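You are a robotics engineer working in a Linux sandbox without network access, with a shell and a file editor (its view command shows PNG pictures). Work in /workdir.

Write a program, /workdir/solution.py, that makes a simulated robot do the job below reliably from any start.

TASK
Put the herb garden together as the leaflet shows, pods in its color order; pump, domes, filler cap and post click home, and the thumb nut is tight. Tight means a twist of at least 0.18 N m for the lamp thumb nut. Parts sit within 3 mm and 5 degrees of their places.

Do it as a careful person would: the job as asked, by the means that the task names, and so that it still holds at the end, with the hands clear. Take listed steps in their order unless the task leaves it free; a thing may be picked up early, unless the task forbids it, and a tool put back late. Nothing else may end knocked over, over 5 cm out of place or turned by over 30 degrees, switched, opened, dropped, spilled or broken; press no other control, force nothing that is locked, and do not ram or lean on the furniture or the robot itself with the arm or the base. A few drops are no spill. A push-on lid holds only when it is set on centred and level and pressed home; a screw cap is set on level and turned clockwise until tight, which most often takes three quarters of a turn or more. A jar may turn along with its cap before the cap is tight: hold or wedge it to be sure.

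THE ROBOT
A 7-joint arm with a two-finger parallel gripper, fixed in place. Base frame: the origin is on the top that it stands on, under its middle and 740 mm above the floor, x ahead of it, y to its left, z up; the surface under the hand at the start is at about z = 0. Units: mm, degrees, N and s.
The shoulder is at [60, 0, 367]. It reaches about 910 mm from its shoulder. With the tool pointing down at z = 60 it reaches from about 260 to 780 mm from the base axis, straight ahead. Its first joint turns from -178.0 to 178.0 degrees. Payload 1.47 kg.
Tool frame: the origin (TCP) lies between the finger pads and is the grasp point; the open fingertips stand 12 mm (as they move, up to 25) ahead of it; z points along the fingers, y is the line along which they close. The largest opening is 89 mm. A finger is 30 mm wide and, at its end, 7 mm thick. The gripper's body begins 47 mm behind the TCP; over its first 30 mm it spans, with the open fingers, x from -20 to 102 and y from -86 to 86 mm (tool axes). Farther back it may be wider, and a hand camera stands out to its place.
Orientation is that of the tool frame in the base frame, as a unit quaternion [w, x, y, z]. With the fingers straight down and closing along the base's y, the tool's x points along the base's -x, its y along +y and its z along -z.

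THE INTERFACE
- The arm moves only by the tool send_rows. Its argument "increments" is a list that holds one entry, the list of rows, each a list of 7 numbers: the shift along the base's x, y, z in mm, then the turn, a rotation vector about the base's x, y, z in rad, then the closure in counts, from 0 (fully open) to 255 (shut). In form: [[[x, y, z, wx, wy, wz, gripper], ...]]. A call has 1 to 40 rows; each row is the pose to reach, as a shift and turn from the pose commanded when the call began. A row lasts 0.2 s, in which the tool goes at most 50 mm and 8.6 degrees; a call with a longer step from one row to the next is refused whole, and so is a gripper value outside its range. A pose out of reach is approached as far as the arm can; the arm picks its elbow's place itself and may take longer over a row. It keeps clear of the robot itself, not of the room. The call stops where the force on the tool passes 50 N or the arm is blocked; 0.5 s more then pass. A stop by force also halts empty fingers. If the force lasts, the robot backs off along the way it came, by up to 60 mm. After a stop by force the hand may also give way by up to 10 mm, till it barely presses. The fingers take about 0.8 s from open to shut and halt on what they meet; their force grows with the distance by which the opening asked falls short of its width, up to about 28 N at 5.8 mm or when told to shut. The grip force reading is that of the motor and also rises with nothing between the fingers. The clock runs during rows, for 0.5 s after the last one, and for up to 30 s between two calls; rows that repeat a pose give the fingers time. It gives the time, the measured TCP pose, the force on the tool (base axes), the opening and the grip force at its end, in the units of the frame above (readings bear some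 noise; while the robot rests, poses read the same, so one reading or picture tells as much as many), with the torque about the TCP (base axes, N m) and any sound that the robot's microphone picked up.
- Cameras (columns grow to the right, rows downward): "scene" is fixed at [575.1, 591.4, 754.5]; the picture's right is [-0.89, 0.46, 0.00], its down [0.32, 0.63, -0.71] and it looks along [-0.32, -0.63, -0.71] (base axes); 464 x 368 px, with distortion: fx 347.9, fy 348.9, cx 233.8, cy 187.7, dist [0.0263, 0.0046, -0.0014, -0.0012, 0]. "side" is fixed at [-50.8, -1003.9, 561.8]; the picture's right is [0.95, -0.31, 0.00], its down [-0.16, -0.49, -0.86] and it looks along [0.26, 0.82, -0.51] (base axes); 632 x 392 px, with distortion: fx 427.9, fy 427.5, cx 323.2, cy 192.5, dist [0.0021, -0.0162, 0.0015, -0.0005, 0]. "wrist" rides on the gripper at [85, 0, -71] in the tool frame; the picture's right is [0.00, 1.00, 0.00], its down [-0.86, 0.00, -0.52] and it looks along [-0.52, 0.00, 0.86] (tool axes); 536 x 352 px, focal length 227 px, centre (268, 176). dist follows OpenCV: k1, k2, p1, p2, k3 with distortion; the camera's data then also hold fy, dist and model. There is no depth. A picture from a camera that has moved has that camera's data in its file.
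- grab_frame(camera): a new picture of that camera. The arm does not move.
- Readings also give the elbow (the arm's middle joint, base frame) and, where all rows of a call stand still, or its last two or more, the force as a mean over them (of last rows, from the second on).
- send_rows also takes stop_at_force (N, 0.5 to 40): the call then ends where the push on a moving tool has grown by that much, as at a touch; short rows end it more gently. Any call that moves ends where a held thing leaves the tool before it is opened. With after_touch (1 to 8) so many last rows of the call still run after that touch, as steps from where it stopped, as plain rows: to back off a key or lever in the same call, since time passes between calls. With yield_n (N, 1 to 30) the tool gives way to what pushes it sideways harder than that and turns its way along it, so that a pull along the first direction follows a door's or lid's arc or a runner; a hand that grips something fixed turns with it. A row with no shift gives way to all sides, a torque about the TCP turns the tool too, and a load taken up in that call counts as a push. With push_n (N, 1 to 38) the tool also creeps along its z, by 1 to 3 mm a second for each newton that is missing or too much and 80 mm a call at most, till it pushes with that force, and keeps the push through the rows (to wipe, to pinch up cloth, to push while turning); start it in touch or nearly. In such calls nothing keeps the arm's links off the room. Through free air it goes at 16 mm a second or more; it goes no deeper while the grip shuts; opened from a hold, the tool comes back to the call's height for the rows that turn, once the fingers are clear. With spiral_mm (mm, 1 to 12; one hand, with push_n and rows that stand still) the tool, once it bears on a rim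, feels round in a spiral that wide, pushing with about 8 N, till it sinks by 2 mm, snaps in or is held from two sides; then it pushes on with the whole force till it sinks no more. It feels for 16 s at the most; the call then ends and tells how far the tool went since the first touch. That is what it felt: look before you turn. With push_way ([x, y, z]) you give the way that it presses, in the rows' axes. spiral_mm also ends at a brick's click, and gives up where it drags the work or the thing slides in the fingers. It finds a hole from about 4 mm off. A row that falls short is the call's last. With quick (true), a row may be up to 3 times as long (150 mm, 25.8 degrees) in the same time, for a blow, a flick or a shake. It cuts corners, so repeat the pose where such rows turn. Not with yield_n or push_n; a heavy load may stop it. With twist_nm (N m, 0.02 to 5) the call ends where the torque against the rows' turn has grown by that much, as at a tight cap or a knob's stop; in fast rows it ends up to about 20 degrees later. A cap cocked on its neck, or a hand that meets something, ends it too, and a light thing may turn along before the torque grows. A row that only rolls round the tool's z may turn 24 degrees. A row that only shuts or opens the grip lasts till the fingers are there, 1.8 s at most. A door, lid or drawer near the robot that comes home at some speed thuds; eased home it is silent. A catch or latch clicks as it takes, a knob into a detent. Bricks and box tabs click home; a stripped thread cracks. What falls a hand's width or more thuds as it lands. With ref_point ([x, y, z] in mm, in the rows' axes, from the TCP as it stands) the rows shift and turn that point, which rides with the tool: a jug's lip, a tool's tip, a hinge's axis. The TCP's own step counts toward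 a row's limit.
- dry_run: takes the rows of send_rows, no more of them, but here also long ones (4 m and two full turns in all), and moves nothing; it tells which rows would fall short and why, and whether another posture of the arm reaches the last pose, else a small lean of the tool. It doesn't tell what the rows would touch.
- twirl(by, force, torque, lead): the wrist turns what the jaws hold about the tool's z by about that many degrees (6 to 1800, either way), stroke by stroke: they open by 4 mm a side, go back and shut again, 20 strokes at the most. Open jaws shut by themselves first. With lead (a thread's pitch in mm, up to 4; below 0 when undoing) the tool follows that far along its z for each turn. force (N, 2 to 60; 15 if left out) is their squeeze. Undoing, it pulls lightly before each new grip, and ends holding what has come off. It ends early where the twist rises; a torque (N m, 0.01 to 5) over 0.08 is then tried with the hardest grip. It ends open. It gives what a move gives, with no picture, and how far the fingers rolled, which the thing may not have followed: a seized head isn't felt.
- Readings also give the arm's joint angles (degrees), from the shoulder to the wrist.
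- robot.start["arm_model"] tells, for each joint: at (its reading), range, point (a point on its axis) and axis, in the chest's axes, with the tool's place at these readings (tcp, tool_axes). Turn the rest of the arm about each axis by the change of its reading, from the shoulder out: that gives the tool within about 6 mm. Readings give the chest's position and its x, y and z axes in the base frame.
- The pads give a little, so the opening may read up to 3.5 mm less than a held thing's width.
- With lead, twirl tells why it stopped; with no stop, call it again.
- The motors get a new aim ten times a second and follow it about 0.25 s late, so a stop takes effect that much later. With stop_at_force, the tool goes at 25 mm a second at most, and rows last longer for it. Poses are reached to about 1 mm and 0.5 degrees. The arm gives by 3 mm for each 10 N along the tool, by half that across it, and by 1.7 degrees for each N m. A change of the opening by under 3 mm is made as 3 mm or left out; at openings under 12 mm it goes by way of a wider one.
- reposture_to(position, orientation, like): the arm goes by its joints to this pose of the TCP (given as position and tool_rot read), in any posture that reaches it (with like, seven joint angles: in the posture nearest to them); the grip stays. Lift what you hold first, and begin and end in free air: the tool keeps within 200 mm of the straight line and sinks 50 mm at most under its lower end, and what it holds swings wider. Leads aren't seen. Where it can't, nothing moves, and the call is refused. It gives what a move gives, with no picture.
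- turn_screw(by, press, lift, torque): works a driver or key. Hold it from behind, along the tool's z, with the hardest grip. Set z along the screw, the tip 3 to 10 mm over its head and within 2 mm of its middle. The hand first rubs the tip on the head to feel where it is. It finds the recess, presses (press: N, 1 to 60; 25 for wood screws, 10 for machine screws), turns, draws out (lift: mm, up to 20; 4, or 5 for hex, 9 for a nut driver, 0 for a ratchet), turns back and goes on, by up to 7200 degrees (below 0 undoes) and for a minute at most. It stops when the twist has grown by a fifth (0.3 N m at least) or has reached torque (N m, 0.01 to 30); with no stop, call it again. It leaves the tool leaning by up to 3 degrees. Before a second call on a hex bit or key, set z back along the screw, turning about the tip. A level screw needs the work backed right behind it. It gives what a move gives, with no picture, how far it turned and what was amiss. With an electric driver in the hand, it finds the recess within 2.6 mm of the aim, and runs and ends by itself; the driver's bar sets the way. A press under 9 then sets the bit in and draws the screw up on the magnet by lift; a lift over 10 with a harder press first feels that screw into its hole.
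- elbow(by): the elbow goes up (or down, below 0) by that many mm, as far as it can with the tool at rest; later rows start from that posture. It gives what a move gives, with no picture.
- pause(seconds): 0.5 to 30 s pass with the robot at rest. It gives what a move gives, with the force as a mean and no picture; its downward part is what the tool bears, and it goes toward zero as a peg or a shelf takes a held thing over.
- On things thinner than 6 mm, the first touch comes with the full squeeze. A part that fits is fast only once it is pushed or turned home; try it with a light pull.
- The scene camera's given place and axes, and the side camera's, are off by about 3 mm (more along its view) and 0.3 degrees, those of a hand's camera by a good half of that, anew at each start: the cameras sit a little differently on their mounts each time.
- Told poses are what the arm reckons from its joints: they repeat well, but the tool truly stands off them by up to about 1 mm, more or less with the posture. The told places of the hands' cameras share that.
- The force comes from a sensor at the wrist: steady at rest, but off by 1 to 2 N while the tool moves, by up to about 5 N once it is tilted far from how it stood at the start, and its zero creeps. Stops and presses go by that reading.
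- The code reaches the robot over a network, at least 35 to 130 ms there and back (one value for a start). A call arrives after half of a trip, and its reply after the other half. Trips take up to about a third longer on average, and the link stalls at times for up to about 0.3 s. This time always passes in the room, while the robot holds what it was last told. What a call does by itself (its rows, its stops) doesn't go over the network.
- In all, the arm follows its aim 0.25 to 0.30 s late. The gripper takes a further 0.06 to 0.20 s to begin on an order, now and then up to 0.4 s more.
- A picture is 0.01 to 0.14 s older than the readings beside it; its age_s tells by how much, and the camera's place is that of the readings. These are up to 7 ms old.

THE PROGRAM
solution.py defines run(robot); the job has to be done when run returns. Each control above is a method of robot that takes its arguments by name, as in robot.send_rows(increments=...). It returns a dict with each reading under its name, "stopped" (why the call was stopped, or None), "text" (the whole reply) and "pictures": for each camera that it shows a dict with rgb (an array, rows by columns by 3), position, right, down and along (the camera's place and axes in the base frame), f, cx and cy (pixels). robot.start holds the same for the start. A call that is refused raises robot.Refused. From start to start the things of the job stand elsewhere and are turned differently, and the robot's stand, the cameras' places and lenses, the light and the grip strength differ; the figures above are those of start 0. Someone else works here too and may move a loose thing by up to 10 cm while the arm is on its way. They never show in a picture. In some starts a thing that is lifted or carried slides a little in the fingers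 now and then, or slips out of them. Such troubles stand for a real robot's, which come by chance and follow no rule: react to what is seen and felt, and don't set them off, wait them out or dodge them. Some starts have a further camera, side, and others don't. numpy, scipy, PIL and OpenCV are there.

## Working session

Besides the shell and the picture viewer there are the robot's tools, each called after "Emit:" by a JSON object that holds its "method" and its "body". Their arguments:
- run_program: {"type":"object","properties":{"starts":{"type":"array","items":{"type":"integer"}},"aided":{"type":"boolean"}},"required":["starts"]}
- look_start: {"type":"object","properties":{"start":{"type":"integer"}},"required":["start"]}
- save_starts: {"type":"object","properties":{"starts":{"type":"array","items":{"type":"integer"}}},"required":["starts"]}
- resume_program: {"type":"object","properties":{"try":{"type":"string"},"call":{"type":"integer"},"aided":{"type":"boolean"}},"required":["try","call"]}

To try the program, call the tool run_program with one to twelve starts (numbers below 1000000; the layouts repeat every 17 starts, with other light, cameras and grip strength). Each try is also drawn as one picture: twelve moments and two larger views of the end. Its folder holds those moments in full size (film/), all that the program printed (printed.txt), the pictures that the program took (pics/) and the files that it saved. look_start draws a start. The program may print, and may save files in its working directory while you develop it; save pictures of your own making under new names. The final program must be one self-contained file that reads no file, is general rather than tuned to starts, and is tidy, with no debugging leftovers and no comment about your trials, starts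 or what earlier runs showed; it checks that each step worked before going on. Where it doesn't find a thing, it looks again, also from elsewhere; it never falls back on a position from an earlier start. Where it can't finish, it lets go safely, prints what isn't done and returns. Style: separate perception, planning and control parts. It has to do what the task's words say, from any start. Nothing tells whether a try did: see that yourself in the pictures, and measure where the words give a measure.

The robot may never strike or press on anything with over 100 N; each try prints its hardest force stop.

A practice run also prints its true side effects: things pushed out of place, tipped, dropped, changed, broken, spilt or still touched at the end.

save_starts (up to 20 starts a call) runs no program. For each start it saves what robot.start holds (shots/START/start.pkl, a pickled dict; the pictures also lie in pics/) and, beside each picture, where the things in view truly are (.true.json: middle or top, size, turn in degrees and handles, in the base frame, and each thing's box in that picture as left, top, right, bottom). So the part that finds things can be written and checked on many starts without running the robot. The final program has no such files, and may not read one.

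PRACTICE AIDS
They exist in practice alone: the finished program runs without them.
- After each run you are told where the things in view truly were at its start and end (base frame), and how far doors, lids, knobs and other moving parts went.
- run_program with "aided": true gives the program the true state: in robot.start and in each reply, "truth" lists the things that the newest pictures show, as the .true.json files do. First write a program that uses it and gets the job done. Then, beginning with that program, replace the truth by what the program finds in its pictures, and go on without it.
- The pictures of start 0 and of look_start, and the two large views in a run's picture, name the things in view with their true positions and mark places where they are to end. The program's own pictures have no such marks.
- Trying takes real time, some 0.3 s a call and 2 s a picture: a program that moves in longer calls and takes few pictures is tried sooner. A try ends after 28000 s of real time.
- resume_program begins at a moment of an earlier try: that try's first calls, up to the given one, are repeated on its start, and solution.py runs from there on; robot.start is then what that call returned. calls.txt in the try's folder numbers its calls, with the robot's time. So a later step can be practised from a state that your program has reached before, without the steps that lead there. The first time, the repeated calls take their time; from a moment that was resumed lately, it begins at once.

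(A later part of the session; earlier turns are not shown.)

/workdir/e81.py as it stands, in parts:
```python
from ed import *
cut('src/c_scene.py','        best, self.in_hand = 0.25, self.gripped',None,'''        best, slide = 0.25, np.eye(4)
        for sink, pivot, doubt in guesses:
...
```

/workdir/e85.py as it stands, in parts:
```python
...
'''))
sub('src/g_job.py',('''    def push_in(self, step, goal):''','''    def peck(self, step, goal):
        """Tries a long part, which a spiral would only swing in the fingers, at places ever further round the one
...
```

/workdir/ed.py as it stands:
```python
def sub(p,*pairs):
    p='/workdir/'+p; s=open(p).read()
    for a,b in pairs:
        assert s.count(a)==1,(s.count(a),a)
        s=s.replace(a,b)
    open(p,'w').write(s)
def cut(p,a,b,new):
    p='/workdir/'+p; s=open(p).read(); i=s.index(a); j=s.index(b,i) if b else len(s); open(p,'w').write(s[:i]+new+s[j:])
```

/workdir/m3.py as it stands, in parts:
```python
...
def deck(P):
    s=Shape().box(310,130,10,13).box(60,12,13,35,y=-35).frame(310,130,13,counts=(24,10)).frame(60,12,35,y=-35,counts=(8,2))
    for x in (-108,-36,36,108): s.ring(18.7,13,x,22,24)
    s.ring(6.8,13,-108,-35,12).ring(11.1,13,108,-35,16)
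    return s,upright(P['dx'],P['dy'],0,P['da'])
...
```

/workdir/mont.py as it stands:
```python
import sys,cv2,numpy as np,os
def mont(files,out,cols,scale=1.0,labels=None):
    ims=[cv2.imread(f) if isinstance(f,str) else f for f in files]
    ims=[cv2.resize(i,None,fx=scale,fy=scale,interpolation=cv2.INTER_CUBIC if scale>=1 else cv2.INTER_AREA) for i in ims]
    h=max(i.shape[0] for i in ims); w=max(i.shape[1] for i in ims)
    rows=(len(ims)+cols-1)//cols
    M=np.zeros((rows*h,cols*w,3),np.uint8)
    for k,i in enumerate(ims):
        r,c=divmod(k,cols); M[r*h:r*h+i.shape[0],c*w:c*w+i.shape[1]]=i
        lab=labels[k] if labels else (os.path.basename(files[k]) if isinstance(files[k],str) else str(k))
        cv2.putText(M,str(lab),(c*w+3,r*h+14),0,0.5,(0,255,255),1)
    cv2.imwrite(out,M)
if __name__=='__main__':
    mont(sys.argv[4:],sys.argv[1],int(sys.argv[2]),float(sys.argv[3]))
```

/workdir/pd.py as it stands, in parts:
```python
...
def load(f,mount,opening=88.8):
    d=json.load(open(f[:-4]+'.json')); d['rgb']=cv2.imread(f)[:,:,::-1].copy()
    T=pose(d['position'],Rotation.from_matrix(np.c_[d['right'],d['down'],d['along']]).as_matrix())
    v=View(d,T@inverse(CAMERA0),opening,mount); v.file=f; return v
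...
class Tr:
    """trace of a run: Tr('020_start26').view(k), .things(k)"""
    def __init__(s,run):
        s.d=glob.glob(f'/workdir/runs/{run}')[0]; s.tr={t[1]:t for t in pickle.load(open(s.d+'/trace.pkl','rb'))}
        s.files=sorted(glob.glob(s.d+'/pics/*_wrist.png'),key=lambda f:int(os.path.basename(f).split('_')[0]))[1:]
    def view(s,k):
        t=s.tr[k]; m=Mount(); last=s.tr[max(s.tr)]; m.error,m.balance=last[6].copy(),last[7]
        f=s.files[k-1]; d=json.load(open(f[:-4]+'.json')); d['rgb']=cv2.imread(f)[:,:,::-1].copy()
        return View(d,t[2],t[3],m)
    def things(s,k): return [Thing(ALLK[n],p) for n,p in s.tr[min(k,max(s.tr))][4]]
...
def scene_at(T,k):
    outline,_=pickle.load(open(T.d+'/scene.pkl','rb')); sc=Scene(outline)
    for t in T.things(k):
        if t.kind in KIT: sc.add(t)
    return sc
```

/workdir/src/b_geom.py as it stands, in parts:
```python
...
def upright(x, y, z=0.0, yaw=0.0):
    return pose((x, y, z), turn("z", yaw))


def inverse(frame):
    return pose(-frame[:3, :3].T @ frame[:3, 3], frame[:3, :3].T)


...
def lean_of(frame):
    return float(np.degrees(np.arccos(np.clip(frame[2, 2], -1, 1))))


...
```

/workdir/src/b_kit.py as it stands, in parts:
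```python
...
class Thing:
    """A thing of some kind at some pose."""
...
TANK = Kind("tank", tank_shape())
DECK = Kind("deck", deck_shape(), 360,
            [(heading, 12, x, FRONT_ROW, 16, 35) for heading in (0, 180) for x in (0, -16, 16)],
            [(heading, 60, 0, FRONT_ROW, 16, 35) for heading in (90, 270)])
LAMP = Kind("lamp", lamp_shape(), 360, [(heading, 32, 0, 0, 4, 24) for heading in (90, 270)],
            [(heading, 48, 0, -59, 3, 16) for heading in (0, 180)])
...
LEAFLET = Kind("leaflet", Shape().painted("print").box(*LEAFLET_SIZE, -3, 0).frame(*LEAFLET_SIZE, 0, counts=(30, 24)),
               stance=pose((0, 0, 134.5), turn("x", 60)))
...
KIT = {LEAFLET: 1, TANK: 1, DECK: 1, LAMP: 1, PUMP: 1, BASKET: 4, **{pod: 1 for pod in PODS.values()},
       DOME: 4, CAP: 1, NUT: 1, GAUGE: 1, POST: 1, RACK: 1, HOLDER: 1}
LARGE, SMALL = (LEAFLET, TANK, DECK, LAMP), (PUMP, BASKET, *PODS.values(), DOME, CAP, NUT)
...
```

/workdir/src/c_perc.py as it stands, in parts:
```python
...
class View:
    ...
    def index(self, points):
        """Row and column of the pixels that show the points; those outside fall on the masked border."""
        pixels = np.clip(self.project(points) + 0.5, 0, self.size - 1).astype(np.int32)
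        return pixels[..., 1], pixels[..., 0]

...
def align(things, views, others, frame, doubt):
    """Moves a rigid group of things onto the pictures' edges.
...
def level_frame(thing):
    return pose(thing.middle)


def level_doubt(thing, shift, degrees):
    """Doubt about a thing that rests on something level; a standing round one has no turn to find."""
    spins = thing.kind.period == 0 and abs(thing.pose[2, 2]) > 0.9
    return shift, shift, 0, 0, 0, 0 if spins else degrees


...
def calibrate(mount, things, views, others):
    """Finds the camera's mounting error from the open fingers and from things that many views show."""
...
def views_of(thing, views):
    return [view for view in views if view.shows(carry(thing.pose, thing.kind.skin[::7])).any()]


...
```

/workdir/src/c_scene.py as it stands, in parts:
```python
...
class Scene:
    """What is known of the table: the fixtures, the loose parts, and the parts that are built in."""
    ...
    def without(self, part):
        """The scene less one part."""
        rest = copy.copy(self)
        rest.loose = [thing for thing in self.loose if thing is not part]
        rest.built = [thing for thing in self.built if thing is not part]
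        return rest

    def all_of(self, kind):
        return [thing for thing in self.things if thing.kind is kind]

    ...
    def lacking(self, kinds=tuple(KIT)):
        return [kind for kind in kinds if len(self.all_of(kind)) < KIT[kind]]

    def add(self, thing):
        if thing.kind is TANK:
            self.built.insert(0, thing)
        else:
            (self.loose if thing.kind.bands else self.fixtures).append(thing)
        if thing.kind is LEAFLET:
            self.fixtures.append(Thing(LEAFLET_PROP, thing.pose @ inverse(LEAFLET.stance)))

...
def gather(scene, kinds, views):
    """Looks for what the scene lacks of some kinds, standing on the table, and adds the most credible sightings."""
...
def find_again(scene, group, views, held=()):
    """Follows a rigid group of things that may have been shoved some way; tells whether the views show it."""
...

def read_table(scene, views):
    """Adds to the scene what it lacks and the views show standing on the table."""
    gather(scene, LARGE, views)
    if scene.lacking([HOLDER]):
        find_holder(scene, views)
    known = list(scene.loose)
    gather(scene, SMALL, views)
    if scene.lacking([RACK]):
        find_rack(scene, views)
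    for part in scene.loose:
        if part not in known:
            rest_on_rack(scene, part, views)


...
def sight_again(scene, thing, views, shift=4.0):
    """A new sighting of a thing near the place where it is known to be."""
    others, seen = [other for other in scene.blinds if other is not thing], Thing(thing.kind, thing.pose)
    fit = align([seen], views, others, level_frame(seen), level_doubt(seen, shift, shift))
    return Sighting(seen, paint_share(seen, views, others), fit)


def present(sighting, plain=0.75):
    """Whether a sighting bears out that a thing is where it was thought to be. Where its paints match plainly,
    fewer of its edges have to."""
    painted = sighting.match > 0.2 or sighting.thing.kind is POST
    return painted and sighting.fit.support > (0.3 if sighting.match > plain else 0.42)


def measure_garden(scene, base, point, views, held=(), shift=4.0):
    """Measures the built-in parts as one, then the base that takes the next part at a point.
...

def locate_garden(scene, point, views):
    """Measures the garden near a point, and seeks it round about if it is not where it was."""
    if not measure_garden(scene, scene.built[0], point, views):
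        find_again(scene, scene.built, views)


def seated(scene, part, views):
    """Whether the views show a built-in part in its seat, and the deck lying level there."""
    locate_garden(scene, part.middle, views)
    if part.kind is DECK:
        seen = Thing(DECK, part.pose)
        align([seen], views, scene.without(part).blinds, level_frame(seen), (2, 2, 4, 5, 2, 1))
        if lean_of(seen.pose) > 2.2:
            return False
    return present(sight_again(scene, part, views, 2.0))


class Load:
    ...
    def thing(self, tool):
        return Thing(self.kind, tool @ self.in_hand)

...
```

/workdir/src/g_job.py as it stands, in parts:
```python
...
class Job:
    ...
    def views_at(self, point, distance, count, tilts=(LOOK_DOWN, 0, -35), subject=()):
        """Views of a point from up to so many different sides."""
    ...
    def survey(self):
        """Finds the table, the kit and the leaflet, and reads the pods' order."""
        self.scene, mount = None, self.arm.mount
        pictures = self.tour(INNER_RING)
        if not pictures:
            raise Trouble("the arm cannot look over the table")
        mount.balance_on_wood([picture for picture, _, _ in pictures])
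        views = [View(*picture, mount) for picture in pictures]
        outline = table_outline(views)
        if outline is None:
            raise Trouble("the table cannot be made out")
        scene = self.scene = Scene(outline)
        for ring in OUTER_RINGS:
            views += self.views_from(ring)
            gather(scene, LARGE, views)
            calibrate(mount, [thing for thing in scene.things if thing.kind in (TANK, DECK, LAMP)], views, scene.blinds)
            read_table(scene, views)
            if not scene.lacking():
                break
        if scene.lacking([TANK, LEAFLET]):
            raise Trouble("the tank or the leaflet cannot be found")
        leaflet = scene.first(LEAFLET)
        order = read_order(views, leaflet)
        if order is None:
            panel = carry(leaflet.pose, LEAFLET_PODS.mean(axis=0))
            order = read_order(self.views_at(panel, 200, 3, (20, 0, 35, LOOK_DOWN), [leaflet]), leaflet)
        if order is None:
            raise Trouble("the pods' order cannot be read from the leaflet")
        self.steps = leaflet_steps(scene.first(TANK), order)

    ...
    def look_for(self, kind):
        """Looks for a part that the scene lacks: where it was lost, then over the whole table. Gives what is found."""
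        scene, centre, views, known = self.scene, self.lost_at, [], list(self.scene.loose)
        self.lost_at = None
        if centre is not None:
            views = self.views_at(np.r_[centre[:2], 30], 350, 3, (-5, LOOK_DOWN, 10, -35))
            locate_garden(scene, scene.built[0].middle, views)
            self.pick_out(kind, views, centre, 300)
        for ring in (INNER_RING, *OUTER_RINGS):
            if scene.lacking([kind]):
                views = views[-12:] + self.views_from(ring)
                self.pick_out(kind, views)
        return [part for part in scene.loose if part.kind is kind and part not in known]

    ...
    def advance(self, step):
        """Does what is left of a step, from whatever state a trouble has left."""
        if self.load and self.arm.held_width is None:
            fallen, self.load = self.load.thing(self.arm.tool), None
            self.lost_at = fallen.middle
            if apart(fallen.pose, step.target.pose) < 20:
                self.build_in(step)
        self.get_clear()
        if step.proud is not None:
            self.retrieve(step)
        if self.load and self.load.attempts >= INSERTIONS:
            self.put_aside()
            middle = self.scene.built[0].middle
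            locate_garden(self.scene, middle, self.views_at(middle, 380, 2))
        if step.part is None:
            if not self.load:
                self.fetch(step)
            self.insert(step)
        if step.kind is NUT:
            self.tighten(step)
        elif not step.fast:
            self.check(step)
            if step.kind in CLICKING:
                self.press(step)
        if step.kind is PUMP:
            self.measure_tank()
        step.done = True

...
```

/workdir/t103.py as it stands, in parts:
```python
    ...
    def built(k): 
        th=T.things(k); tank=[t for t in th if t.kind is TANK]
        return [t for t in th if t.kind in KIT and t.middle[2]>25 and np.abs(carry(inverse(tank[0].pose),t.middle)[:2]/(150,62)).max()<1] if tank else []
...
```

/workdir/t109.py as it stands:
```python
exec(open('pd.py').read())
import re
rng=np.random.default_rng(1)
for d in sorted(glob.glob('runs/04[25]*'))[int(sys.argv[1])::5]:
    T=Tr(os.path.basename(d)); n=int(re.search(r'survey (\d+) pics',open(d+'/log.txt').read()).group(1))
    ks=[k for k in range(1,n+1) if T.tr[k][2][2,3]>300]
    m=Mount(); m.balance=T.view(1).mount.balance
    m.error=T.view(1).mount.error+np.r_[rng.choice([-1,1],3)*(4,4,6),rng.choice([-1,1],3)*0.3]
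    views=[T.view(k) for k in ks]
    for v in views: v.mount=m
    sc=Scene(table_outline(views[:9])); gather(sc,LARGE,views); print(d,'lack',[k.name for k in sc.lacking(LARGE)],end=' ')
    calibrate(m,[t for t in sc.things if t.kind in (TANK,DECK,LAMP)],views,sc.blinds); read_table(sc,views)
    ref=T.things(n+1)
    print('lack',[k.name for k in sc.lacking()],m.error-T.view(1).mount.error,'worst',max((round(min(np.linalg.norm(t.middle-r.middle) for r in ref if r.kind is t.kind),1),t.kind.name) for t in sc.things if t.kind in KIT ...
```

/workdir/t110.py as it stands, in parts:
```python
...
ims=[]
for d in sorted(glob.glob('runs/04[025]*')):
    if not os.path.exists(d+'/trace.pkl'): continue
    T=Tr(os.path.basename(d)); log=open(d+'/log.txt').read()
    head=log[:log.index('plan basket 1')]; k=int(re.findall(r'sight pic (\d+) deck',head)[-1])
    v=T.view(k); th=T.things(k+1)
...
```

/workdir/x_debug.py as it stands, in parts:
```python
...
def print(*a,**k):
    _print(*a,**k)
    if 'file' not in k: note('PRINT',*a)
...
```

View /workdir/v/s.png

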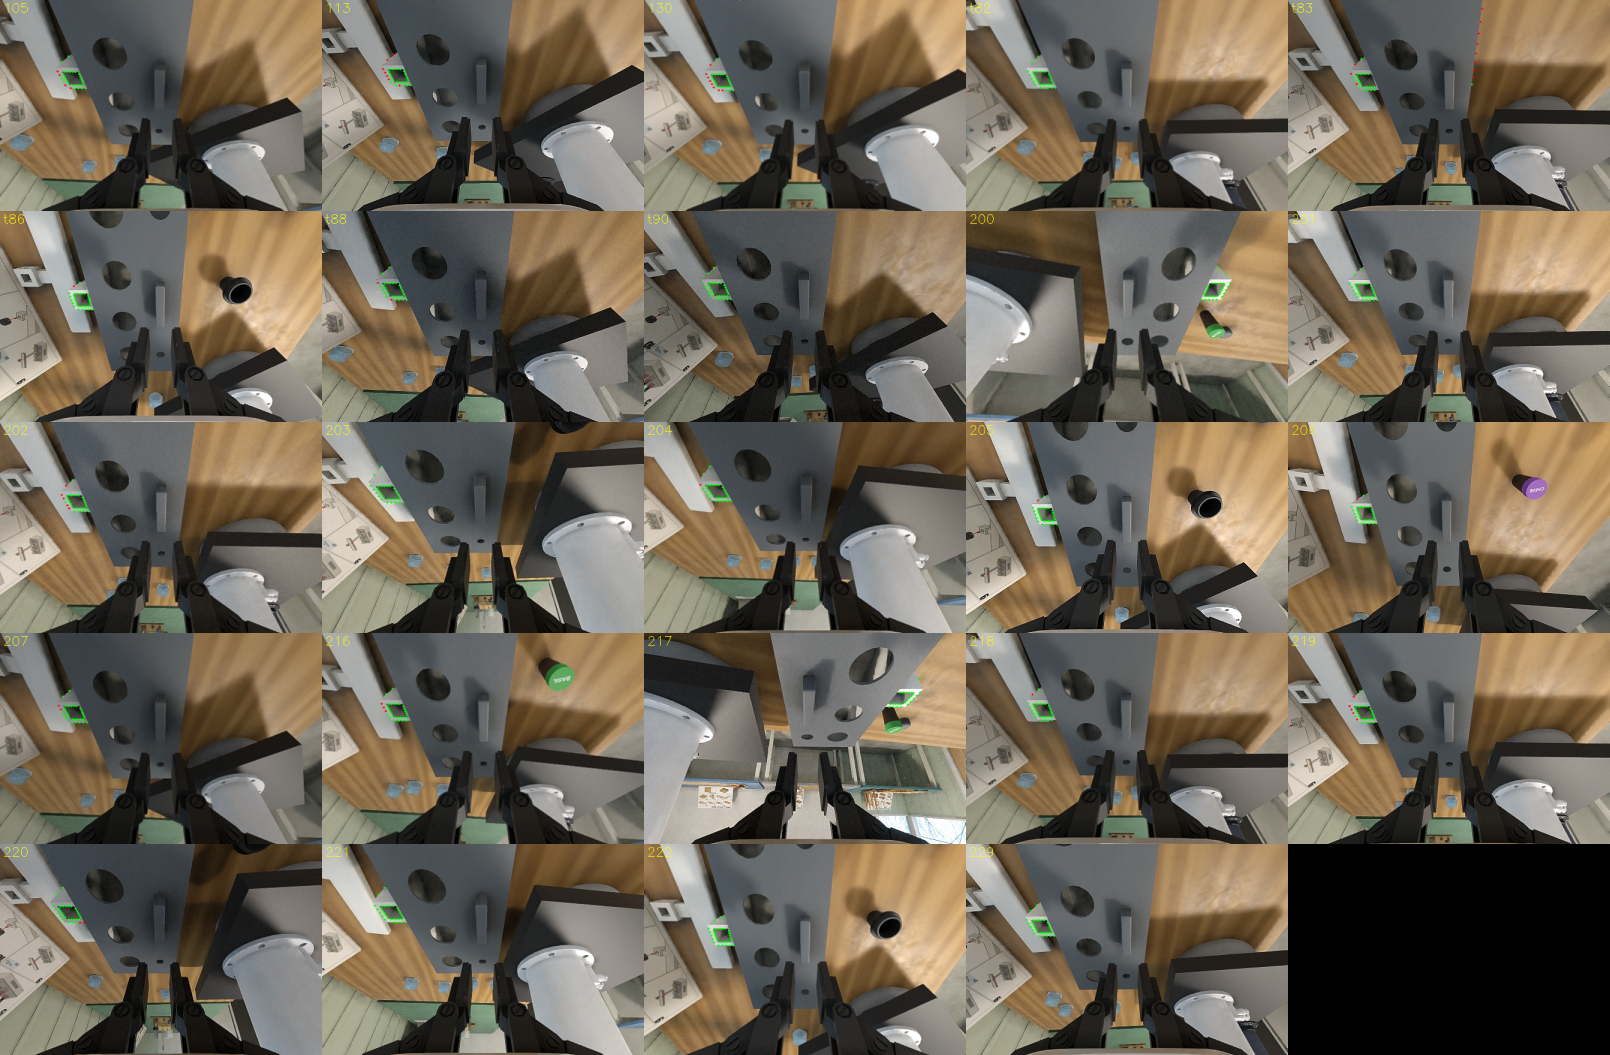

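```bash
cd /workdir && python3 - <<'E'
from ed import sub
sub('src/c_scene.py',('''def locate_garden(scene, point, views):
    """Measures the garden near a point, and seeks it round about if it is not where it was."""
    if not measure_garden(scene, scene.built[0], point, views):
        find_again(scene, scene.built, views)


def seated(scene, part, views):
    """Whether the views show a built-in part in its seat, and the deck lying level there."""
    locate_garden(scene, part.middle, views)
    if part.kind is DECK:
        seen = Thing(DECK, part.pose)
        align([seen], views, scene.without(part).blinds, level_frame(seen), (2, 2, 4, 5, 2, 1))
        if lean_of(seen.pose) > 2.2:
            return False
    return present(sight_again(scene, part, views, 2.0))
''','''def locate_garden(scene, point, views, shift=4.0):
    """Measures the garden near a point, and seeks it round about if it is not where it was."""
    if not measure_garden(scene, scene.built[0], point, views, shift=shift):
        find_again(scene, scene.built, views)


def lies_amiss(scene, deck, views):
    """Whether the views show the deck aslant, or shifted against the tank, whose socket stands out from under it."""
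    others = [thing for thing in scene.blinds if thing not in scene.built]
    leaning, tank = Thing(DECK, deck.pose), Thing(TANK, scene.built[0].pose)
    align([leaning], views, others, level_frame(deck), (2, 2, 4, 5, 2, 1))
    fit = align([tank], views, [deck, *others], deck.pose, (12, 4, 0, 0, 0, 0.5))
    offset = np.linalg.norm((tank.pose - deck.pose)[:2, 3]) if fit.support > 0.55 and fit.count > 15 else 0.0
    return lean_of(leaning.pose) > 2.2 or offset > 4


def seated(scene, part, views):
    """Whether the views show a built-in part in its seat."""
    locate_garden(scene, part.middle, views)
    if part.kind is DECK and lies_amiss(scene, part, views):
        return False
    return present(sight_again(scene, part, views, 2.0))
'''))
sub('src/g_job.py',('''            locate_garden(scene, scene.built[0].middle, views)
            self.pick_out''','''            if np.linalg.norm(centre - scene.built[0].middle) < 280:
                locate_garden(scene, scene.built[0].middle, views)
            self.pick_out'''),
('''locate_garden(self.scene, middle, self.views_at(middle, 380, 2))''','''locate_garden(self.scene, middle, self.views_at(middle, 380, 2), 12)'''))
E
cat a.log; grep -n "dome 2" runs/045_start221/log.txt | head; awk '/plan dome 2/{f=1} /plan dome 3/{f=0} f' runs/045_start221/log.txt | cut -c1-230
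```

```text
runs/042_start200 lack ['tank', 'deck', 'lamp'] lack ['green pod'] [ 1.9 -0.8 -0.2 -0.2 -0.6  0.1] worst (np.float64(7.0), 'leaflet') ('green', 'purple', 'yellow', 'red')
137:[ 738 1130] plan dome 2 ('1.8 tilt 22 at', [435.0, 312.0], '', 'lean 0')
150:[ 807 1241]  press dome 2
154:[ 842 1321] PRINT dome 2: the part does not click and stands 1.7 mm above its seat
170:[ 938 1439] plan dome 2 ('1.9 tilt 22 at', [403.0, 194.0], '', 'lean 0')
183:[ 999 1547]  press dome 2
187:[1034 1630] PRINT dome 2: the part does not click and stands 1.5 mm above its seat
203:[1135 1766] plan dome 2 ('2.2 tilt 12 at', [405.0, 195.0], '', 'lean 0')
216:[1186 1833]  press dome 2
[ 738 1130] plan dome 2 ('1.8 tilt 22 at', [435.0, 312.0], '', 'lean 0')
[ 761 1148]   sight pic 76 dome m0.59 s0.76 n91 d [ 0.1 -0.7] 0.0
[ 767 1152]   feel True off [ 0.9 -0.   0.2] z28.2 F[-0. -0. -0.] w62.9 
[ 770 1155]   grasp z27.9 F[-0.  0. -0.] w45.6 
[ 776 1165]   slide [ 0.5 -0.1 -0.7] [-0.5 -0.3 -0. ] s0.78 n113
[ 776 1166]   garden pic 79 True s0.50 n660 tank [0.3 0.4] 0.0 base [ 1.4 -0.1]
[ 782 1173]   feel True off [ 0.4  0.8 -0.2] z150.3 F[-0. -0. -0.] w46.7 
[ 789 1185]   feel False off [ 0.2 -0.3 14.6] z135.1 F[-1. -0.  0.] w46.7 : the force on the
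[ 794 1204]    reply None stopped in row 8: it sank and bears again, or is held from two sides; the commanded pose is now the measured one w 46.7 
[ 794 1204]   push 9 {'spiral_mm': 5} moved [ -1.8   2.3 -11.2] z123.9 F[-1. -0.  1.] w46.7 : it sank and bear
[ 804 1237]   bear 8.0 k14.0 moved [0.  0.2 0. ] [[-1,0,0],[-2,0,3],[0,0,3],[-1,0,3],[-1,-1,6],[-1,0,6],[-1,0,6],[-1,0,6],[-1,0,6],[0,0,5],[-3,-2,10],[-1,0,1]]
[ 807 1241]   garden pic 80 True s0.58 n364 tank [-0.4  0.3] 0.0 base [-0.4  0.3]
[ 807 1241]   sight pic 80 dome m0.86 s0.63 n67 d [0.1 0. ] 0.0
[ 807 1241]  press dome 2
[ 818 1254]   feel False off [ 0.4 -0.7  6.4] z161.0 F[-1.  0.  1.] w0.0 : the force on the
[ 840 1319]   bear 40.0 k15.8 moved [-0.4 -0.1  0.3] [[-1,0,0],[0,0,3],[-1,0,3],[0,0,5],[0,0,5],[0,0,5],[-1,0,8],[-1,0,8],[-1,0,8],[-2,-2,11],[-2,-1,11],[-2,0,13],[-1,0,13],[-2,0,13],[-2,0,15],[-2,0,15],[-1,0,15],[-1,-2,17],[-1,-1
[ 842 1321]   top 1.7 False
[ 842 1321] PRINT dome 2: the part does not click and stands 1.7 mm above its seat
[ 869 1351]   feel True off [-0.2 -0.5 -0.1] z129.2 F[-0. -0. -0.] w63.2 
[ 873 1358]   grasp z129.0 F[-0. -1. -1.] w46.7 
[ 880 1370]   slide [ 0.  -0.2 -0.1] [0.  0.4 0. ] s0.68 n139
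[ 886 1376]   feel True off [0.1 0.2 0.4] z52.9 F[-0. -0. -0.] w46.7 
[ 890 1382]   feel False off [-0.2 -0.   8.2] z32.7 F[-1. -0. -0.] w46.7 : the force on the
[ 905 1395]    refused it found no way there; nothing moved [ -62.  -28.    2.  143.   19.   77. -127.] [ -82.  -45.   13.  152.   24.   87. -138.]
[ 909 1398]   garden pic 85 True s0.60 n1248 tank [ 0.3 -0.3] -0.1 base [ 0.3 -0.3]
[ 909 1398]  look_for dome [405.  195.   18.4]
[ 923 1411]   garden pic 88 True s0.52 n676 tank [ 0.2 -0. ] 0.1 base [ 0.2 -0. ]
[ 923 1416]    cand pic 88 3 views dome m0.70 s0.42 [406. 194.  18.] lean 180
[ 923 1416]    cand pic 88 3 views dome m0.70 s0.39 [403. 191.  18.] lean 179
[ 923 1416]    cand pic 88 3 views dome m0.72 s0.24 [402. 195.  24.] lean 90
[ 938 1432]    cand pic 91 6 views dome m0.84 s0.68 [403. 194.  18.] lean 0
[ 938 1432]    cand pic 91 6 views dome m0.82 s0.65 [403. 194.  18.] lean 0
[ 938 1432]  looked; lack []
[ 938 1439] plan dome 2 ('1.9 tilt 22 at', [403.0, 194.0], '', 'lean 0')
[ 952 1448]   sight pic 92 dome m0.61 s0.72 n91 d [-0.2 -0.3] 0.0
[ 957 1452]   feel True off [ 0.3 -0.1  0.5] z28.5 F[-0. -0. -1.] w62.9 
[ 960 1454]   grasp z28.4 F[-0. -0. -0.] w45.6 
[ 966 1465]   slide [ 0.2 -0.1 -0.1] [-0.2 -0.4  0. ] s0.69 n122
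[ 966 1466]   garden pic 95 True s0.49 n661 tank [-0.7  0. ] 0.1 base [-1.5 -0. ]
[ 972 1472]   feel True off [ 0.4 -0.1 -0. ] z150.5 F[-0. -0. -1.] w46.4 
[ 979 1483]   feel False off [-0.  -0.2 14.6] z135.1 F[-0. -1. -1.] w46.4 : the force on the
[ 984 1503]    reply None stopped in row 8: it sank and bears again, or is held from two sides; the commanded pose is now the measured one w 45.9 
[ 984 1503]   push 9 {'spiral_mm': 5} moved [  0.2  -0.3 -10.2] z124.9 F[-1. -0.  1.] w45.9 : it sank and bear
[ 996 1543]   bear 8.0 k13.9 moved [ 0.3 -0.2 -0.3] [[-1,0,0],[-1,0,3],[-1,0,3],[0,0,2],[-1,0,6],[-1,0,6],[-1,-2,6],[0,0,5],[0,-1,5],[0,-1,5],[0,-1,5],[0,-1,5],[-1,0,8],[-1,0,1]]
[ 999 1547]   garden pic 96 True s0.50 n364 tank [-0.1 -0. ] -0.1 base [-0.1 -0. ]
[ 999 1547]   sight pic 96 dome m0.96 s0.58 n67 d [-1.9  0.7] 0.0
[ 999 1547]  press dome 2
[1010 1561]   feel False off [ 0.2 -0.5  6.7] z161.3 F[-1. -1.  0.] w0.0 : the force on the
[1032 1628]   bear 40.0 k15.8 moved [ 0.   0.2 -0.2] [[0,-1,0],[0,-1,2],[-1,0,3],[0,0,3],[0,0,5],[0,-1,5],[-1,0,8],[-1,0,8],[0,-2,7],[-1,0,10],[-1,0,10],[-1,-1,13],[-1,-1,12],[1,0,12],[0,-1,14],[0,-1,14],[0,-1,14],[-1,-1,17],[-1,0
[1034 1630]   top 1.5 False
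[1034 1630] PRINT dome 2: the part does not click and stands 1.5 mm above its seat
[1066 1671]   feel True off [-0.7 -0.3  0.1] z131.4 F[-0. -0. -0.] w63.7 
[1070 1678]   grasp z131.2 F[-0. -1. -0.] w46.7 
[1076 1689]   slide [-0.1 -0.4  0.4] [-0.   0.7 -0. ] s0.61 n136
[1082 1695]   feel True off [-0.2 -0.  -0.2] z54.1 F[-0. -0. -1.] w46.7 
[1086 1701]   feel False off [ 0.1 -0.   8.8] z35.1 F[-0. -0. -1.] w46.7 : the force on the
[1101 1715]    refused it found no way there; nothing moved [ -62.  -28.    2.  144.   19.   77. -128.] [ -82.  -45.   13.  152.   24.   87. -138.]
[1105 1719]   garden pic 101 True s0.61 n1253 tank [ 0.3 -0.1] -0.2 base [ 0.3 -0.1]
[1105 1719]  look_for dome [405.  195.   18.4]
[1119 1733]   garden pic 104 True s0.58 n670 tank [0.3 0.2] 0.2 base [0.3 0.2]
[1119 1739]    cand pic 104 3 views dome m0.70 s0.42 [407. 195.  18.] lean 179
[1119 1739]    cand pic 104 3 views dome m0.69 s0.42 [407. 195.  18.] lean 179
[1119 1739]    cand pic 104 3 views dome m0.74 s0.37 [402. 196.  18.] lean 179
[1135 1756]    cand pic 107 6 views dome m0.81 s0.67 [405. 195.  18.] lean 0
[1135 1756]    cand pic 107 6 views dome m0.80 s0.65 [405. 195.  18.] lean 0
[1135 1756]  looked; lack []
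[1135 1766] plan dome 2 ('2.2 tilt 12 at', [405.0, 195.0], '', 'lean 0')
[1152 1777]   sight pic 108 dome m0.58 s0.75 n91 d [0.2 0. ] 0.0
[1157 1781]   feel True off [-0.6 -0.2  0.3] z27.6 F[-0. -0. -0.] w62.9 
[1160 1784]   grasp z26.6 F[-0. -0. -0.] w44.8 
[1166 1794]   slide [ 0.4  0.2 -0.2] [ 0.1  0.1 -0. ] s0.78 n108
[1166 1795]   garden pic 111 True s0.48 n617 tank [-0.5 -0.3] -0.0 base [-0.7 -1.4]
[1172 1802]   feel True off [-0.1 -0.6 -0.7] z148.1 F[-0. -0. -1.] w45.6 
[1179 1814]   feel False off [ 0.3 -0.3 13.9] z132.7 F[-0. -1. -1.] w45.6 : the force on the
[1183 1828]    reply None stopped in row 8: it sank and bears again, or is held from two sides; the commanded pose is now the measured one w 45.1 
[1183 1828]   push 9 {'spiral_mm': 5} moved [  0.5  -0.5 -12.6] z120.1 F[-0. -0.  0.] w45.1 : it sank and bear
[1183 1828]   bear 8.0 k13.5 moved [0. 0. 0.] []
[1186 1833]   garden pic 112 True s0.52 n377 tank [ 0.  -0.2] 0.0 base [ 0.  -0.2]
[1186 1833]   sight pic 112 dome m0.83 s0.72 n76 d [ 0.5 -1.4] 0.0
[1186 1833]  press dome 2
[1198 1847]   feel False off [0.9 0.3 6.5] z161.1 F[-1. -0.  0.] w0.0 : the force on the
[1215 1901]    reply snap None w 0.0 
[1216 1905]   bear 40.0 k15.5 moved [-0.6 -0.8 -1.4] [[0,0,1],[0,-1,3],[0,-1,3],[-2,0,6],[-1,0,6],[-1,0,6],[-2,0,8],[-2,0,8],[-3,0,11],[-2,-1,11],[-2,-1,13],[-2,-1,13],[-2,0,15],[-2,-1,15],[-2,-1,16],[-1,0,17],[-1,0,17],[0,-1,18],
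[1217 1907]   top 0.1 True
```

```bash
cd /workdir && cat src/f_ctrl.py; cat mock.py | head -120
```

```text
# =============================================================================
# 4. Control
# =============================================================================

class Trouble(Exception):
    """A step went otherwise than planned; the job looks again and tries anew."""


class Dropped(Trouble):
    """The part has left the fingers."""


def counts_for(opening):
    """The gripper's closure for an opening."""
    return float(np.interp(opening, (0, 19.6, 36.4, 88.8), (255, 200, 150, 0)))


def stiffness_at(tool):
    """About how hard (N for each mm) the arm presses down; it is much stiffer near its base."""
    return float(np.clip(3.3 * (420 / np.linalg.norm(tool[:2, 3] - SHOULDER[:2])) ** 2, 2.5, 25))


class Arm:
    """The robot's calls, with the readings of the last one."""

    def __init__(self, robot):
        self.robot, self.mount = robot, Mount()
        self.closure = 0.0
        self.held_width = None      # the opening at which a part is held
        self.sounds = []
        self._read(robot.start)

    def _read(self, reply):
        w, x, y, z = reply["tool_rot"]
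        self.tool = pose(reply["position"], Rotation.from_quat([x, y, z, w]).as_matrix())
        self.joints = np.array(reply["joint angles"])
        self.opening = reply["gripper_width"]
        self.force, self.stopped = np.array(reply["force"]), reply.get("stopped")
        if reply.get("heard"):
            self.sounds.append(str(reply["heard"]))
        if self.held_width is not None and self.opening < self.held_width - 2:
            self.held_width = None
            raise Dropped("the part has left the fingers")

    def _call(self, name, **arguments):
        try:
            reply = getattr(self.robot, name)(**arguments)
        except self.robot.Refused as refusal:
            raise Trouble(f"the robot refused a move ({refusal})") from None
        self._read(reply)

    @property
    def clicked(self):
        return any("snap" in sound or "click" in sound for sound in self.sounds)

    def above(self, tool):
        return self.tool[2, 3] - tool[2, 3]

    def picture(self):
        return self.robot.grab_frame(camera="wrist")["pictures"]["wrist"], self.tool, self.opening

    def look(self):
        return View(*self.picture(), self.mount)

    def _rows(self, tools, **options):
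        back = self.tool[:3, :3].T
        rows = [[*(tool[:3, 3] - self.tool[:3, 3]), *rotvec(tool[:3, :3] @ back), self.closure] for tool in tools]
        self._call("send_rows", increments=[np.array(rows).tolist()], **options)

    def follow(self, tools, **options):
        """Runs through poses, in as many calls as it takes; tells whether the last one was reached."""
        tools, misses = list(tools), 0
        while tools:
            tools[:1] = between(self.tool, tools[0], 48, 8.4)
            turns = np.array([np.linalg.norm(rotvec(tool[:3, :3] @ self.tool[:3, :3].T)) for tool in tools[:40]])
            count = int(np.argmax(np.r_[turns > 2.6, True]))
            self._rows(tools[:count], **options)
            missed = not close(self.tool, tools[count - 1], 6)
            misses += missed
            if self.stopped or misses > 1 or not close(self.tool, tools[count - 1], 20):
                return False
            del tools[:count - missed]
        return True

    def glide(self, goal, step=20.0):
        """Goes straight to a pose, a step in each row."""
        if not self.follow(between(self.tool, goal, step)):
            raise Trouble(f"a straight move fell short ({self.stopped})")

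    def settle(self, goal):
        """Takes out what is left between the tool and a pose nearby."""
        for _ in range(2):
            if not close(self.tool, goal, 0.35):
                self.glide(goal, 10)

    def feel(self, goal, force, step=4.0):
        """Goes straight to a pose, but stops at a touch; tells whether it got there. A stop counts as a touch
        once it has come twice at one place."""
        step = min(step, max(16 / stiffness_at(goal), 1.0))
        for _ in range(4):
            before = self.tool
            if self.follow(between(self.tool, goal, step), stop_at_force=force):
                return True
            if close(self.tool, goal, 1) or close(self.tool, before, 1.5) or "blocked" in str(self.stopped):
                break
            step = min(step, 2.0) if close(self.tool, goal, 30) else step
        return close(self.tool, goal, 1)

    def shift(self, by, step=8.0):
        """Moves by an offset, whatever the tool is bearing on."""
        self._rows(between(self.tool, shifted(self.tool, by), step))

    def lean_on(self, force, **options):
        """Keeps a light push straight down for a moment."""
        self._rows([self.tool] * 8, push_n=force, push_way=[0, 0, -1], **options)

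    def feel_round(self, unladen):
        """Feels round in a spiral for the hole that the held part has just missed."""
        self.lean_on(9, spiral_mm=5)
        bearing = self.force[2] - unladen[2]
        if bearing > 3:
            self.shift((bearing - 1.5) / stiffness_at(self.tool) * UP)

    def bear_down(self, force, depth, unladen):
        """Presses straight down in small steps, giving way sideways, until it has reached a force or a depth or
        something clicks; then it takes the push off again."""
        start, asked = self.tool[:3, 3], np.zeros(3)
        for _ in range(24):
            push, moved = self.force - unladen, self.tool[:3, 3] - start
            if self.clicked or push[2] > force - 1.5 or moved[2] < -depth:
                break
            step = np.r_[0.1 * push[:2] - 0.5 * moved[:2], -min(7, force - push[2]) / stiffness_at(self.tool)]
            self.shift(step)
            asked += step
            if self.stopped:
                return
        if asked.any():
            self.shift(self.tool[:3, 3] - start - asked)

    def swing(self, joints):
        """Goes straight by the joints to a posture; where that is refused, rows trace the tool's way."""
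        goal = forward(joints)[3]
        x, y, z, w = Rotation.from_matrix(goal[:3, :3]).as_quat().tolist()
        try:
            self._read(self.robot.reposture_to(position=goal[:3, 3].tolist(), orientation=[w, x, y, z],
                                               like=joints.tolist()))
        except self.robot.Refused:
            tools = [self.tool, *(forward(angles)[3] for angles in joint_line(self.joints, joints))]
            self.follow([tool for a, b in zip(tools, tools[1:]) for tool in between(a, b, 40, 8)])
        if self.stopped or not close(self.tool, goal, 8):
            raise Trouble(f"the arm fell short of its way ({self.stopped})")

    def set_jaws(self, opening):
        self.held_width = None
        closure = 0.0 if opening >= FULL_OPENING else counts_for(opening)
        if closure != self.closure:
            self.closure = closure
            self._rows([self.tool])

    def grasp(self, grip, opening):
        """Shuts the jaws toward an opening, and makes sure that they have met what the grip is meant for."""
        self.set_jaws(opening)
        if not grip.least - 4.5 < self.opening < grip.width + 3.5:
            raise Trouble(f"the jaws shut to {self.opening:.0f} mm instead of {grip.width:.0f} mm")
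        self.held_width = self.opening

    def twirl(self, degrees, torque, lead):
        """Turns what is between the jaws along its thread; tells whether the twist has risen to the torque."""
        self.held_width = None
        self._call("twirl", by=degrees, torque=torque, lead=lead)
        self.closure = counts_for(self.opening)
        return "twist" in str(self.stopped)
"""kinematic mock: python3 mock.py layout [fault ...]; fault = drop:kind:rest | proud:kind | block:kind | jam"""
import sys,os,pickle,glob
os.makedirs('/tmp/mk',exist_ok=True); os.chdir('/tmp/mk')
exec(''.join(open(f).read() for f in sorted(glob.glob('/workdir/src/*.py'))))
KINDS={k.name:k for k in KIT}
def scene_of(n):
    outline,things=pickle.load(open(f'/workdir/sc/{n%17}.pkl','rb')); sc=Scene(outline)
    for name,p in things: sc.add(Thing(KINDS[name],p))
    return sc
F=[f.replace('_',' ').split(':') for f in sys.argv[2:]]; TRUE=scene_of(int(sys.argv[1]))
def fault(a,k=None):
    for f in F:
        if f[0]==a and (k is None or f[1]==k.name): F.remove(f); return f
class R:
    class Refused(Exception): pass
    def __init__(s):
        s.tool=tool_pose((400,-100,330),90); s.w=88.8; s.c=0; s.held=None; s.t=0; s.parts=TRUE.loose; s.turns=0; s.fast=[]; s.start=s.rep()
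    def rep(s,stopped=None,heard=None,f=0):
        x,y,z,w=Rotation.from_matrix(s.tool[:3,:3]).as_quat(); j=easiest_posture(s.tool)[1]; s.j=j if j is not None else s.j; s.t+=1
        if s.held: s.held[0].pose=s.tool@s.held[1]
        return {'time':s.t,'tool_rot':[w,x,y,z],'position':s.tool[:3,3].tolist(),'joint angles':s.j,'gripper_width':s.w,'force':[0,0,f],'stopped':stopped,'heard':heard}
    def step(s): return globals().get('_STEP',[None])[0] or next(st for st in J.steps if not st.done)
    def floor(s):
        if s.held:
            p=Thing(s.held[0].kind,s.tool@s.held[1]); t=s.step().target.pose
            low=p.pose[2,3]-t[2,3]-(10 if p.kind is NUT else 1.4*(p.kind in CLICKING)) if apart(p.pose,t)<5 else carry(p.pose,p.kind.skin)[:,2].min()
            return s.tool[2,3]-low+(20 if getattr(s,'blocked',0) and apart(p.pose,t)<5 else 0)
        for p in s.parts:
            tip=carry(s.tool,(0,0,fingertip(s.w)))
            if s.w<15 and p.kind is s.step().kind and p.kind in CROWNS and np.linalg.norm(tip[:2]-p.pose[:2,3])<20: return s.tool[2,3]-(tip[2]-abs(s.tool[2,0])*14-p.pose[2,3]-CROWNS[p.kind][1])
        return -1e9
    def send_rows(s,increments,stop_at_force=None,**k):
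        rows=np.array(increments[0]); assert 1<=len(rows)<=40; T=s.tool; c=rows[-1,6]
        d=np.diff(np.vstack([np.zeros(6),rows[:,:6]]),axis=0); assert np.linalg.norm(d[:,:3],axis=1).max()<=50 and np.degrees(np.linalg.norm(d[:,3:],axis=1)).max()<12
        if c!=s.c:
            s.c=c; s.w=float(np.interp(c,(0,150,200,255),(88.8,36.4,19.6,0)))
            if s.held and s.w>s.held[2]:
                if fault('proud',s.held[0].kind): s.held[0].pose=raised(s.held[0].pose,8)
                if s.tool[2,3]>100 and apart(s.held[0].pose,s.step().target.pose)>8 and carry(s.held[0].pose,s.held[0].kind.skin)[:,2].min()>20: p=s.held[0]; p.pose=free_spots(TRUE,p,p.kind.rests[p.kind is GAUGE or p.kind is POST])[1].pose
                s.held=None; s.blocked=0
            elif c in (255,counts_for(42)):
                for p in s.parts:
                    if p.kind is s.step().kind and p.distance(np.array([carry(s.tool,(0,0,z)) for z in (5,10,15,20)])).min()<9 and s.tool[2,3]<carry(p.pose,p.kind.skin)[:,2].max()+20: s.w=G[0].width-1; s.held=(p,inverse(s.tool)@p.pose,s.w); s.blocked=fault('block',p.kind)
        fl=s.floor(); s.tool=pose(T[:3,3]+rows[-1,:3],cv2.Rodrigues(rows[-1,3:6])[0]@T[:3,:3])
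        if s.held and rows[-1,2]>50:
            f=fault('drop',s.held[0].kind)
            if f: p=s.held[0]; p.pose=free_spots(TRUE,p,p.kind.rests[int(f[2])])[1].pose; s.held=None; s.w=0; return s.rep('held thing left')
        if s.tool[2,3]<fl-1e-6:
            s.tool[2,3]=fl
            if stop_at_force: return s.rep('the force changed by as much as was asked')
            st=s.step()
            if st.kind in CLICKING and not getattr(s,'blocked',0) and (not s.held or st.kind is not DOME): return s.rep(None,'snap')
            return s.rep(f=50)
        return s.rep()
    def reposture_to(s,position,orientation,like): s.tool=forward(np.array(like))[3]; return s.rep()
    def grab_frame(s,camera): return {'pictures':{'wrist':None}}
    def twirl(s,by,torque,lead):
        p=s.held[0] if s.held else next(p for p in s.parts if p.kind is NUT); s.held=None; s.w=44; s.c=counts_for(44); s.turns=max(0,s.turns+by)
        p.pose=raised(s.step().target.pose,max(0,10-s.turns/180))
        return s.rep('twist rose' if s.turns>=1800 or fault('jam') else 'no room' if fault('room') else None)
class View:
    def __init__(s,pic,tool,opening,mount): s.tool=tool
def sight_again(scene,thing,views,shift=4):
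    ok=any(p.kind is thing.kind and np.linalg.norm(p.middle-thing.middle)<5 for p in ROB.parts); return Sighting(Thing(thing.kind,thing.pose),ok*1.,Fit(ok*1.,50))
def align(*a): return Fit(1,50)
def likeness_of(*a): return None
Load.follow=lambda s,v:None
def read_table(scene,views,*a,**k):
    for p in ROB.parts:
        if scene.lacking([p.kind]) and not any(t.kind is p.kind and np.linalg.norm(p.middle-t.middle)<15 for t in scene.things): scene.add(Thing(p.kind,p.pose))
def find_again(*a): return True
def look_in_holder(*a): pass
class Seeker:
    def __init__(s,scene,kind,views): s.scene,s.kind,s.clues=scene,kind,views
    def sightings(s,c,rad,n):
        return [Sighting(Thing(p.kind,p.pose),.6,Fit(.6,50)) for p in ROB.parts if p.kind is s.kind and np.linalg.norm(p.middle[:2]-np.array(c)[:2])<rad and not any(t.kind is p.kind and np.linalg.norm(p.middle-t.middle)<15 for t in s.scene.things)]
def _survey(self):
    global J; J=self; self.scene=scene_of(int(sys.argv[1])); self.steps=leaflet_steps(self.scene.first(TANK),POD_COLOURS)
Job.survey=_survey
G=[None]; _tk=Job.take
def _take(self,t,**k): G[0]=t.grip; return _tk(self,t,**k)
Job.take=_take
exec(open('/workdir/x_debug.py').read().replace("_log=open('log.txt'","_log=open('log%s.txt'%sys.argv[1]").replace("; pickle.dump(_TR,open('trace.pkl','wb'))",""))
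if fault('fault'): exec(open('/workdir/x_fault.py').read())
ROB=R(); run(ROB)
```

```bash
cd /workdir && grep -A25 CRASH /tmp/mk/log16.txt | cut -c1-200 | tail -22; cat a.log
```

```text
[ 381   95] CRASH Traceback (most recent call last):
  File "<string>", line 75, in run
  File "<string>", line 2920, in run
  File "<string>", line 2431, in attempt
  File "<string>", line 2906, in withdraw
  File "<string>", line 2467, in leave
  File "<string>", line 2297, in follow
  File "<string>", line 2288, in _rows
  File "<string>", line 2267, in _call
  File "/workdir/mock.py", line 44, in send_rows
    fl=s.floor(); s.tool=pose(T[:3,3]+rows[-1,:3],cv2.Rodrigues(rows[-1,3:6])[0]@T[:3,:3])
  File "/workdir/mock.py", line 30, in floor
    if s.w<15 and p.kind is s.step().kind and p.kind in CROWNS and np.linalg.norm(tip[:2]-p.pose[:2,3])<20: return s.tool[2,3]-(tip[2]-abs(s.tool[2,0])*14-p.pose[2,3]-CROWNS[p.kind][1])
                            ~~~~~~^^
  File "/workdir/mock.py", line 22, in step
    def step(s): return globals().get('_STEP',[None])[0] or next(st for st in J.steps if not st.done)
                                                            ~~~~^^^^^^^^^^^^^^^^^^^^^^^^^^^^^^^^^^^^^
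StopIteration

runs/042_start200 lack ['tank', 'deck', 'lamp'] lack ['green pod'] [ 1.9 -0.8 -0.2 -0.2 -0.6  0.1] worst (np.float64(7.0), 'leaflet') ('green', 'purple', 'yellow', 'red')
runs/042_start205 lack ['deck', 'lamp'] lack [] [-0.1 -0.1  0.4 -0.   0.   0. ] worst (np.float64(8.4), 'leaflet') ('green', 'purple', 'yellow', 'red')
```

```bash
cd /workdir && pkill -f t109.py; python3 - <<'E'
from ed import sub
sub('mock.py',("next(st for st in J.steps if not st.done)","next((st for st in J.steps if not st.done),J.steps[-1])"))
sub('src/c_scene.py',('''def read_table(scene, views):
    """Adds to the scene what it lacks and the views show standing on the table."""
    gather(scene, LARGE, views)
''','''def read_table(scene, views, mount):
    """Adds to the scene what it lacks and the views show standing on the table. The camera is calibrated on the
    large things, some of which may only be made out after a first round."""
    for _ in range(2):
        gather(scene, LARGE, views)
        calibrate(mount, [thing for thing in scene.things if thing.kind in (TANK, DECK, LAMP)], views, scene.blinds)
    for leaflet in scene.all_of(LEAFLET):
        align([leaflet], views_of(leaflet, views), scene.blinds, level_frame(leaflet), level_doubt(leaflet, 8, 2))
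'''))
sub('src/g_job.py',('''            gather(scene, LARGE, views)
            calibrate(mount, [thing for thing in scene.things if thing.kind in (TANK, DECK, LAMP)], views, scene.blinds)
            read_table(scene, views)
''','''            read_table(scene, views, mount)
'''))
sub('t109.py',('''gather(sc,LARGE,views); print(d,'lack',[k.name for k in sc.lacking(LARGE)],end=' ')
    calibrate(m,[t for t in sc.things if t.kind in (TANK,DECK,LAMP)],views,sc.blinds); read_table(sc,views)''','''print(d,end=' '); read_table(sc,views,m)'''),
("rng.choice([-1,1],3)*(4,4,6),rng.choice([-1,1],3)*0.3]","rng.choice([-1,1],3)*(4,4,6),rng.choice([-1,1],3)*0.3]*float(sys.argv[2])"),
("[int(sys.argv[1])::5]","[int(sys.argv[1])::4]"),("default_rng(1)","default_rng(int(sys.argv[1])+1)"))
E
grep -n "read_table" src/*.py *.py | grep -v "^t[0-9]\|solution" | cut -c1-150
(OMP_NUM_THREADS=1 timeout 560 python3 t109.py 0 1 > a.log 2>&1 &) ; OMP_NUM_THREADS=1 timeout 560 python3 t109.py 1 0.8 > b.log 2>&1; sleep 5; cat a.log b.log
```

```text
src/c_scene.py:200:def read_table(scene, views, mount):
src/g_job.py:145:            read_table(scene, views, mount)
e2.py:110:cut('src/c_scene.py','def read_table(','# ---- Measuring again','''def read_table(scene, views, centre=(0, 0, 0), radius=1000.0, fallen=Fals
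e3.py:254:            read_table(scene, views)
e3.py:279:                read_table(scene, views, centre, distance, fallen=True)
e3.py:283:                read_table(scene, views, fallen=True)
mock.py:68:def read_table(scene,views,*a,**k):
sv.py:4:    views=[T.view(i) for i in range(1,k+1)]; sc=Scene(table_outline(views[:9])); read_table(sc,views)
runs/042_start200 lack [] [ 0.  -0.   0.1 -0.  -0.  -0. ] worst (np.float64(0.6), 'leaflet') ('green', 'purple', 'yellow', 'red')
runs/042_start204 lack ['tank'] [-0. -0. -0.  0.  0.  0.] worst (np.float64(0.9), 'leaflet') ('green', 'purple', 'yellow', 'red')
runs/045_start216 lack [] [ 0.1  0.   0.   0.  -0.  -0. ] worst (np.float64(3.7), 'leaflet') ('green', 'purple', 'yellow', 'red')
runs/042_start201 lack [] [ 0.  0.  0.  0. -0.  0.] worst (np.float64(1.1), 'leaflet') ('green', 'purple', 'yellow', 'red')
runs/042_start205 lack [] [ 0.  0.  0.  0. -0. -0.] worst (np.float64(0.8), 'leaflet') ('green', 'purple', 'yellow', 'red')
runs/045_start217 lack [] [-0.7 -1.5 -2.3 -0.  -0.2  0.2] worst (np.float64(5.4), 'filler cap') ('green', 'purple', 'yellow', 'red')
runs/045_start221 lack [] [-0. -0.  0. -0.  0.  0.] worst (np.float64(0.4), 'leaflet') ('green', 'purple', 'yellow', 'red')
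```

```bash
cd /workdir && cat > t111.py <<'E'
exec(open('pd.py').read())
import re
def scene_k(T,k):
    outline,_=pickle.load(open(T.d+'/scene.pkl','rb')); sc=Scene(outline); th=T.things(k); i=[t.kind for t in th].index(TANK)
    for t in th[:i]:
        if t.kind in KIT: sc.add(t)
    sc.built=th[i:]; return sc
fix=np.array([-2.14,-.4,-3.52,.07,-.24,-.09])
res=[]
for d in sorted(glob.glob('runs/04[025]*')):
    if not os.path.exists(d+'/trace.pkl'): continue
    T=Tr(os.path.basename(d)); log=open(d+'/log.txt').read()
    head=log[:log.index('plan basket 1')]; k=int(re.findall(r'sight pic (\d+) deck',head)[-1])
    v=T.view(k)
    if '217' in d: v.mount.error=fix
    sc=scene_k(T,k); res.append((d[-3:],seated(sc,sc.built[-1],[v])))
    for k in re.findall(r'garden pic (\d+) .*\n.*look_for',log)[:3]:
        k=int(k)
        if T.tr[k][2][2,3]<240 or T.tr[k-1][2][2,3]<240: continue
        out=[]
        for dx,dy in ((0,0),(10,0),(-10,1),(2,8)):
            sc=scene_k(T,k+1); vs=[T.view(k-1),T.view(k)]
            if '217' in d:
                for v in vs: v.mount.error=fix
            p0=sc.built[0].pose; M=p0@upright(dx,dy)@inverse(p0)
            for t in sc.built: t.pose=M@t.pose
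            locate_garden(sc,sc.built[0].middle,vs,12); out.append((inverse(p0)@sc.built[0].pose)[:2,3])
        print(d[-3:],k,len(sc.built),*out,flush=True)
print(res)
E
OMP_NUM_THREADS=1 timeout 560 python3 t111.py; cat a.log b.log | grep -v "start20[0145]\|21[67]\|221"
```

```text
217 38 2 [-1.8 -1.6] [-1.8 -1.7] [-1.8 -1.7] [-1.8 -1.7]
217 191 18 [-1.5 -1.3] [-1.4 -1.3] [-1.5 -1.4] [-1.5 -1.4]
217 208 18 [1.9 1. ] [2. 1.] [1.9 0.9] [1.9 0.9]
221 85 12 [0. 0.] [-0. -0.] [0.1 0. ] [-0.  0.]
221 101 12 [0. 0.] [-0.1 -0. ] [0. 0.] [-0.   0.1]
[('105', np.True_), ('113', np.True_), ('130', np.True_), ('t82', np.True_), ('t83', np.True_), ('t86', np.True_), ('t88', np.True_), ('t90', np.True_), ('200', np.True_), ('201', np.True_), ('202', np.True_), ('203', np.True_), ('204', np.True_), ('205', np.True_), ('206', np.True_), ('207', np.True_), ('216', np.True_), ('217', np.False_), ('218', np.True_), ('219', np.True_), ('220', np.True_), ('221', np.True_), ('222', np.True_), ('229', np.True_)]
runs/045_start220 lack [] [ 0.1  0.   0.   0.  -0.  -0. ] worst (np.float64(3.2), 'leaflet') ('green', 'purple', 'yellow', 'red')
```

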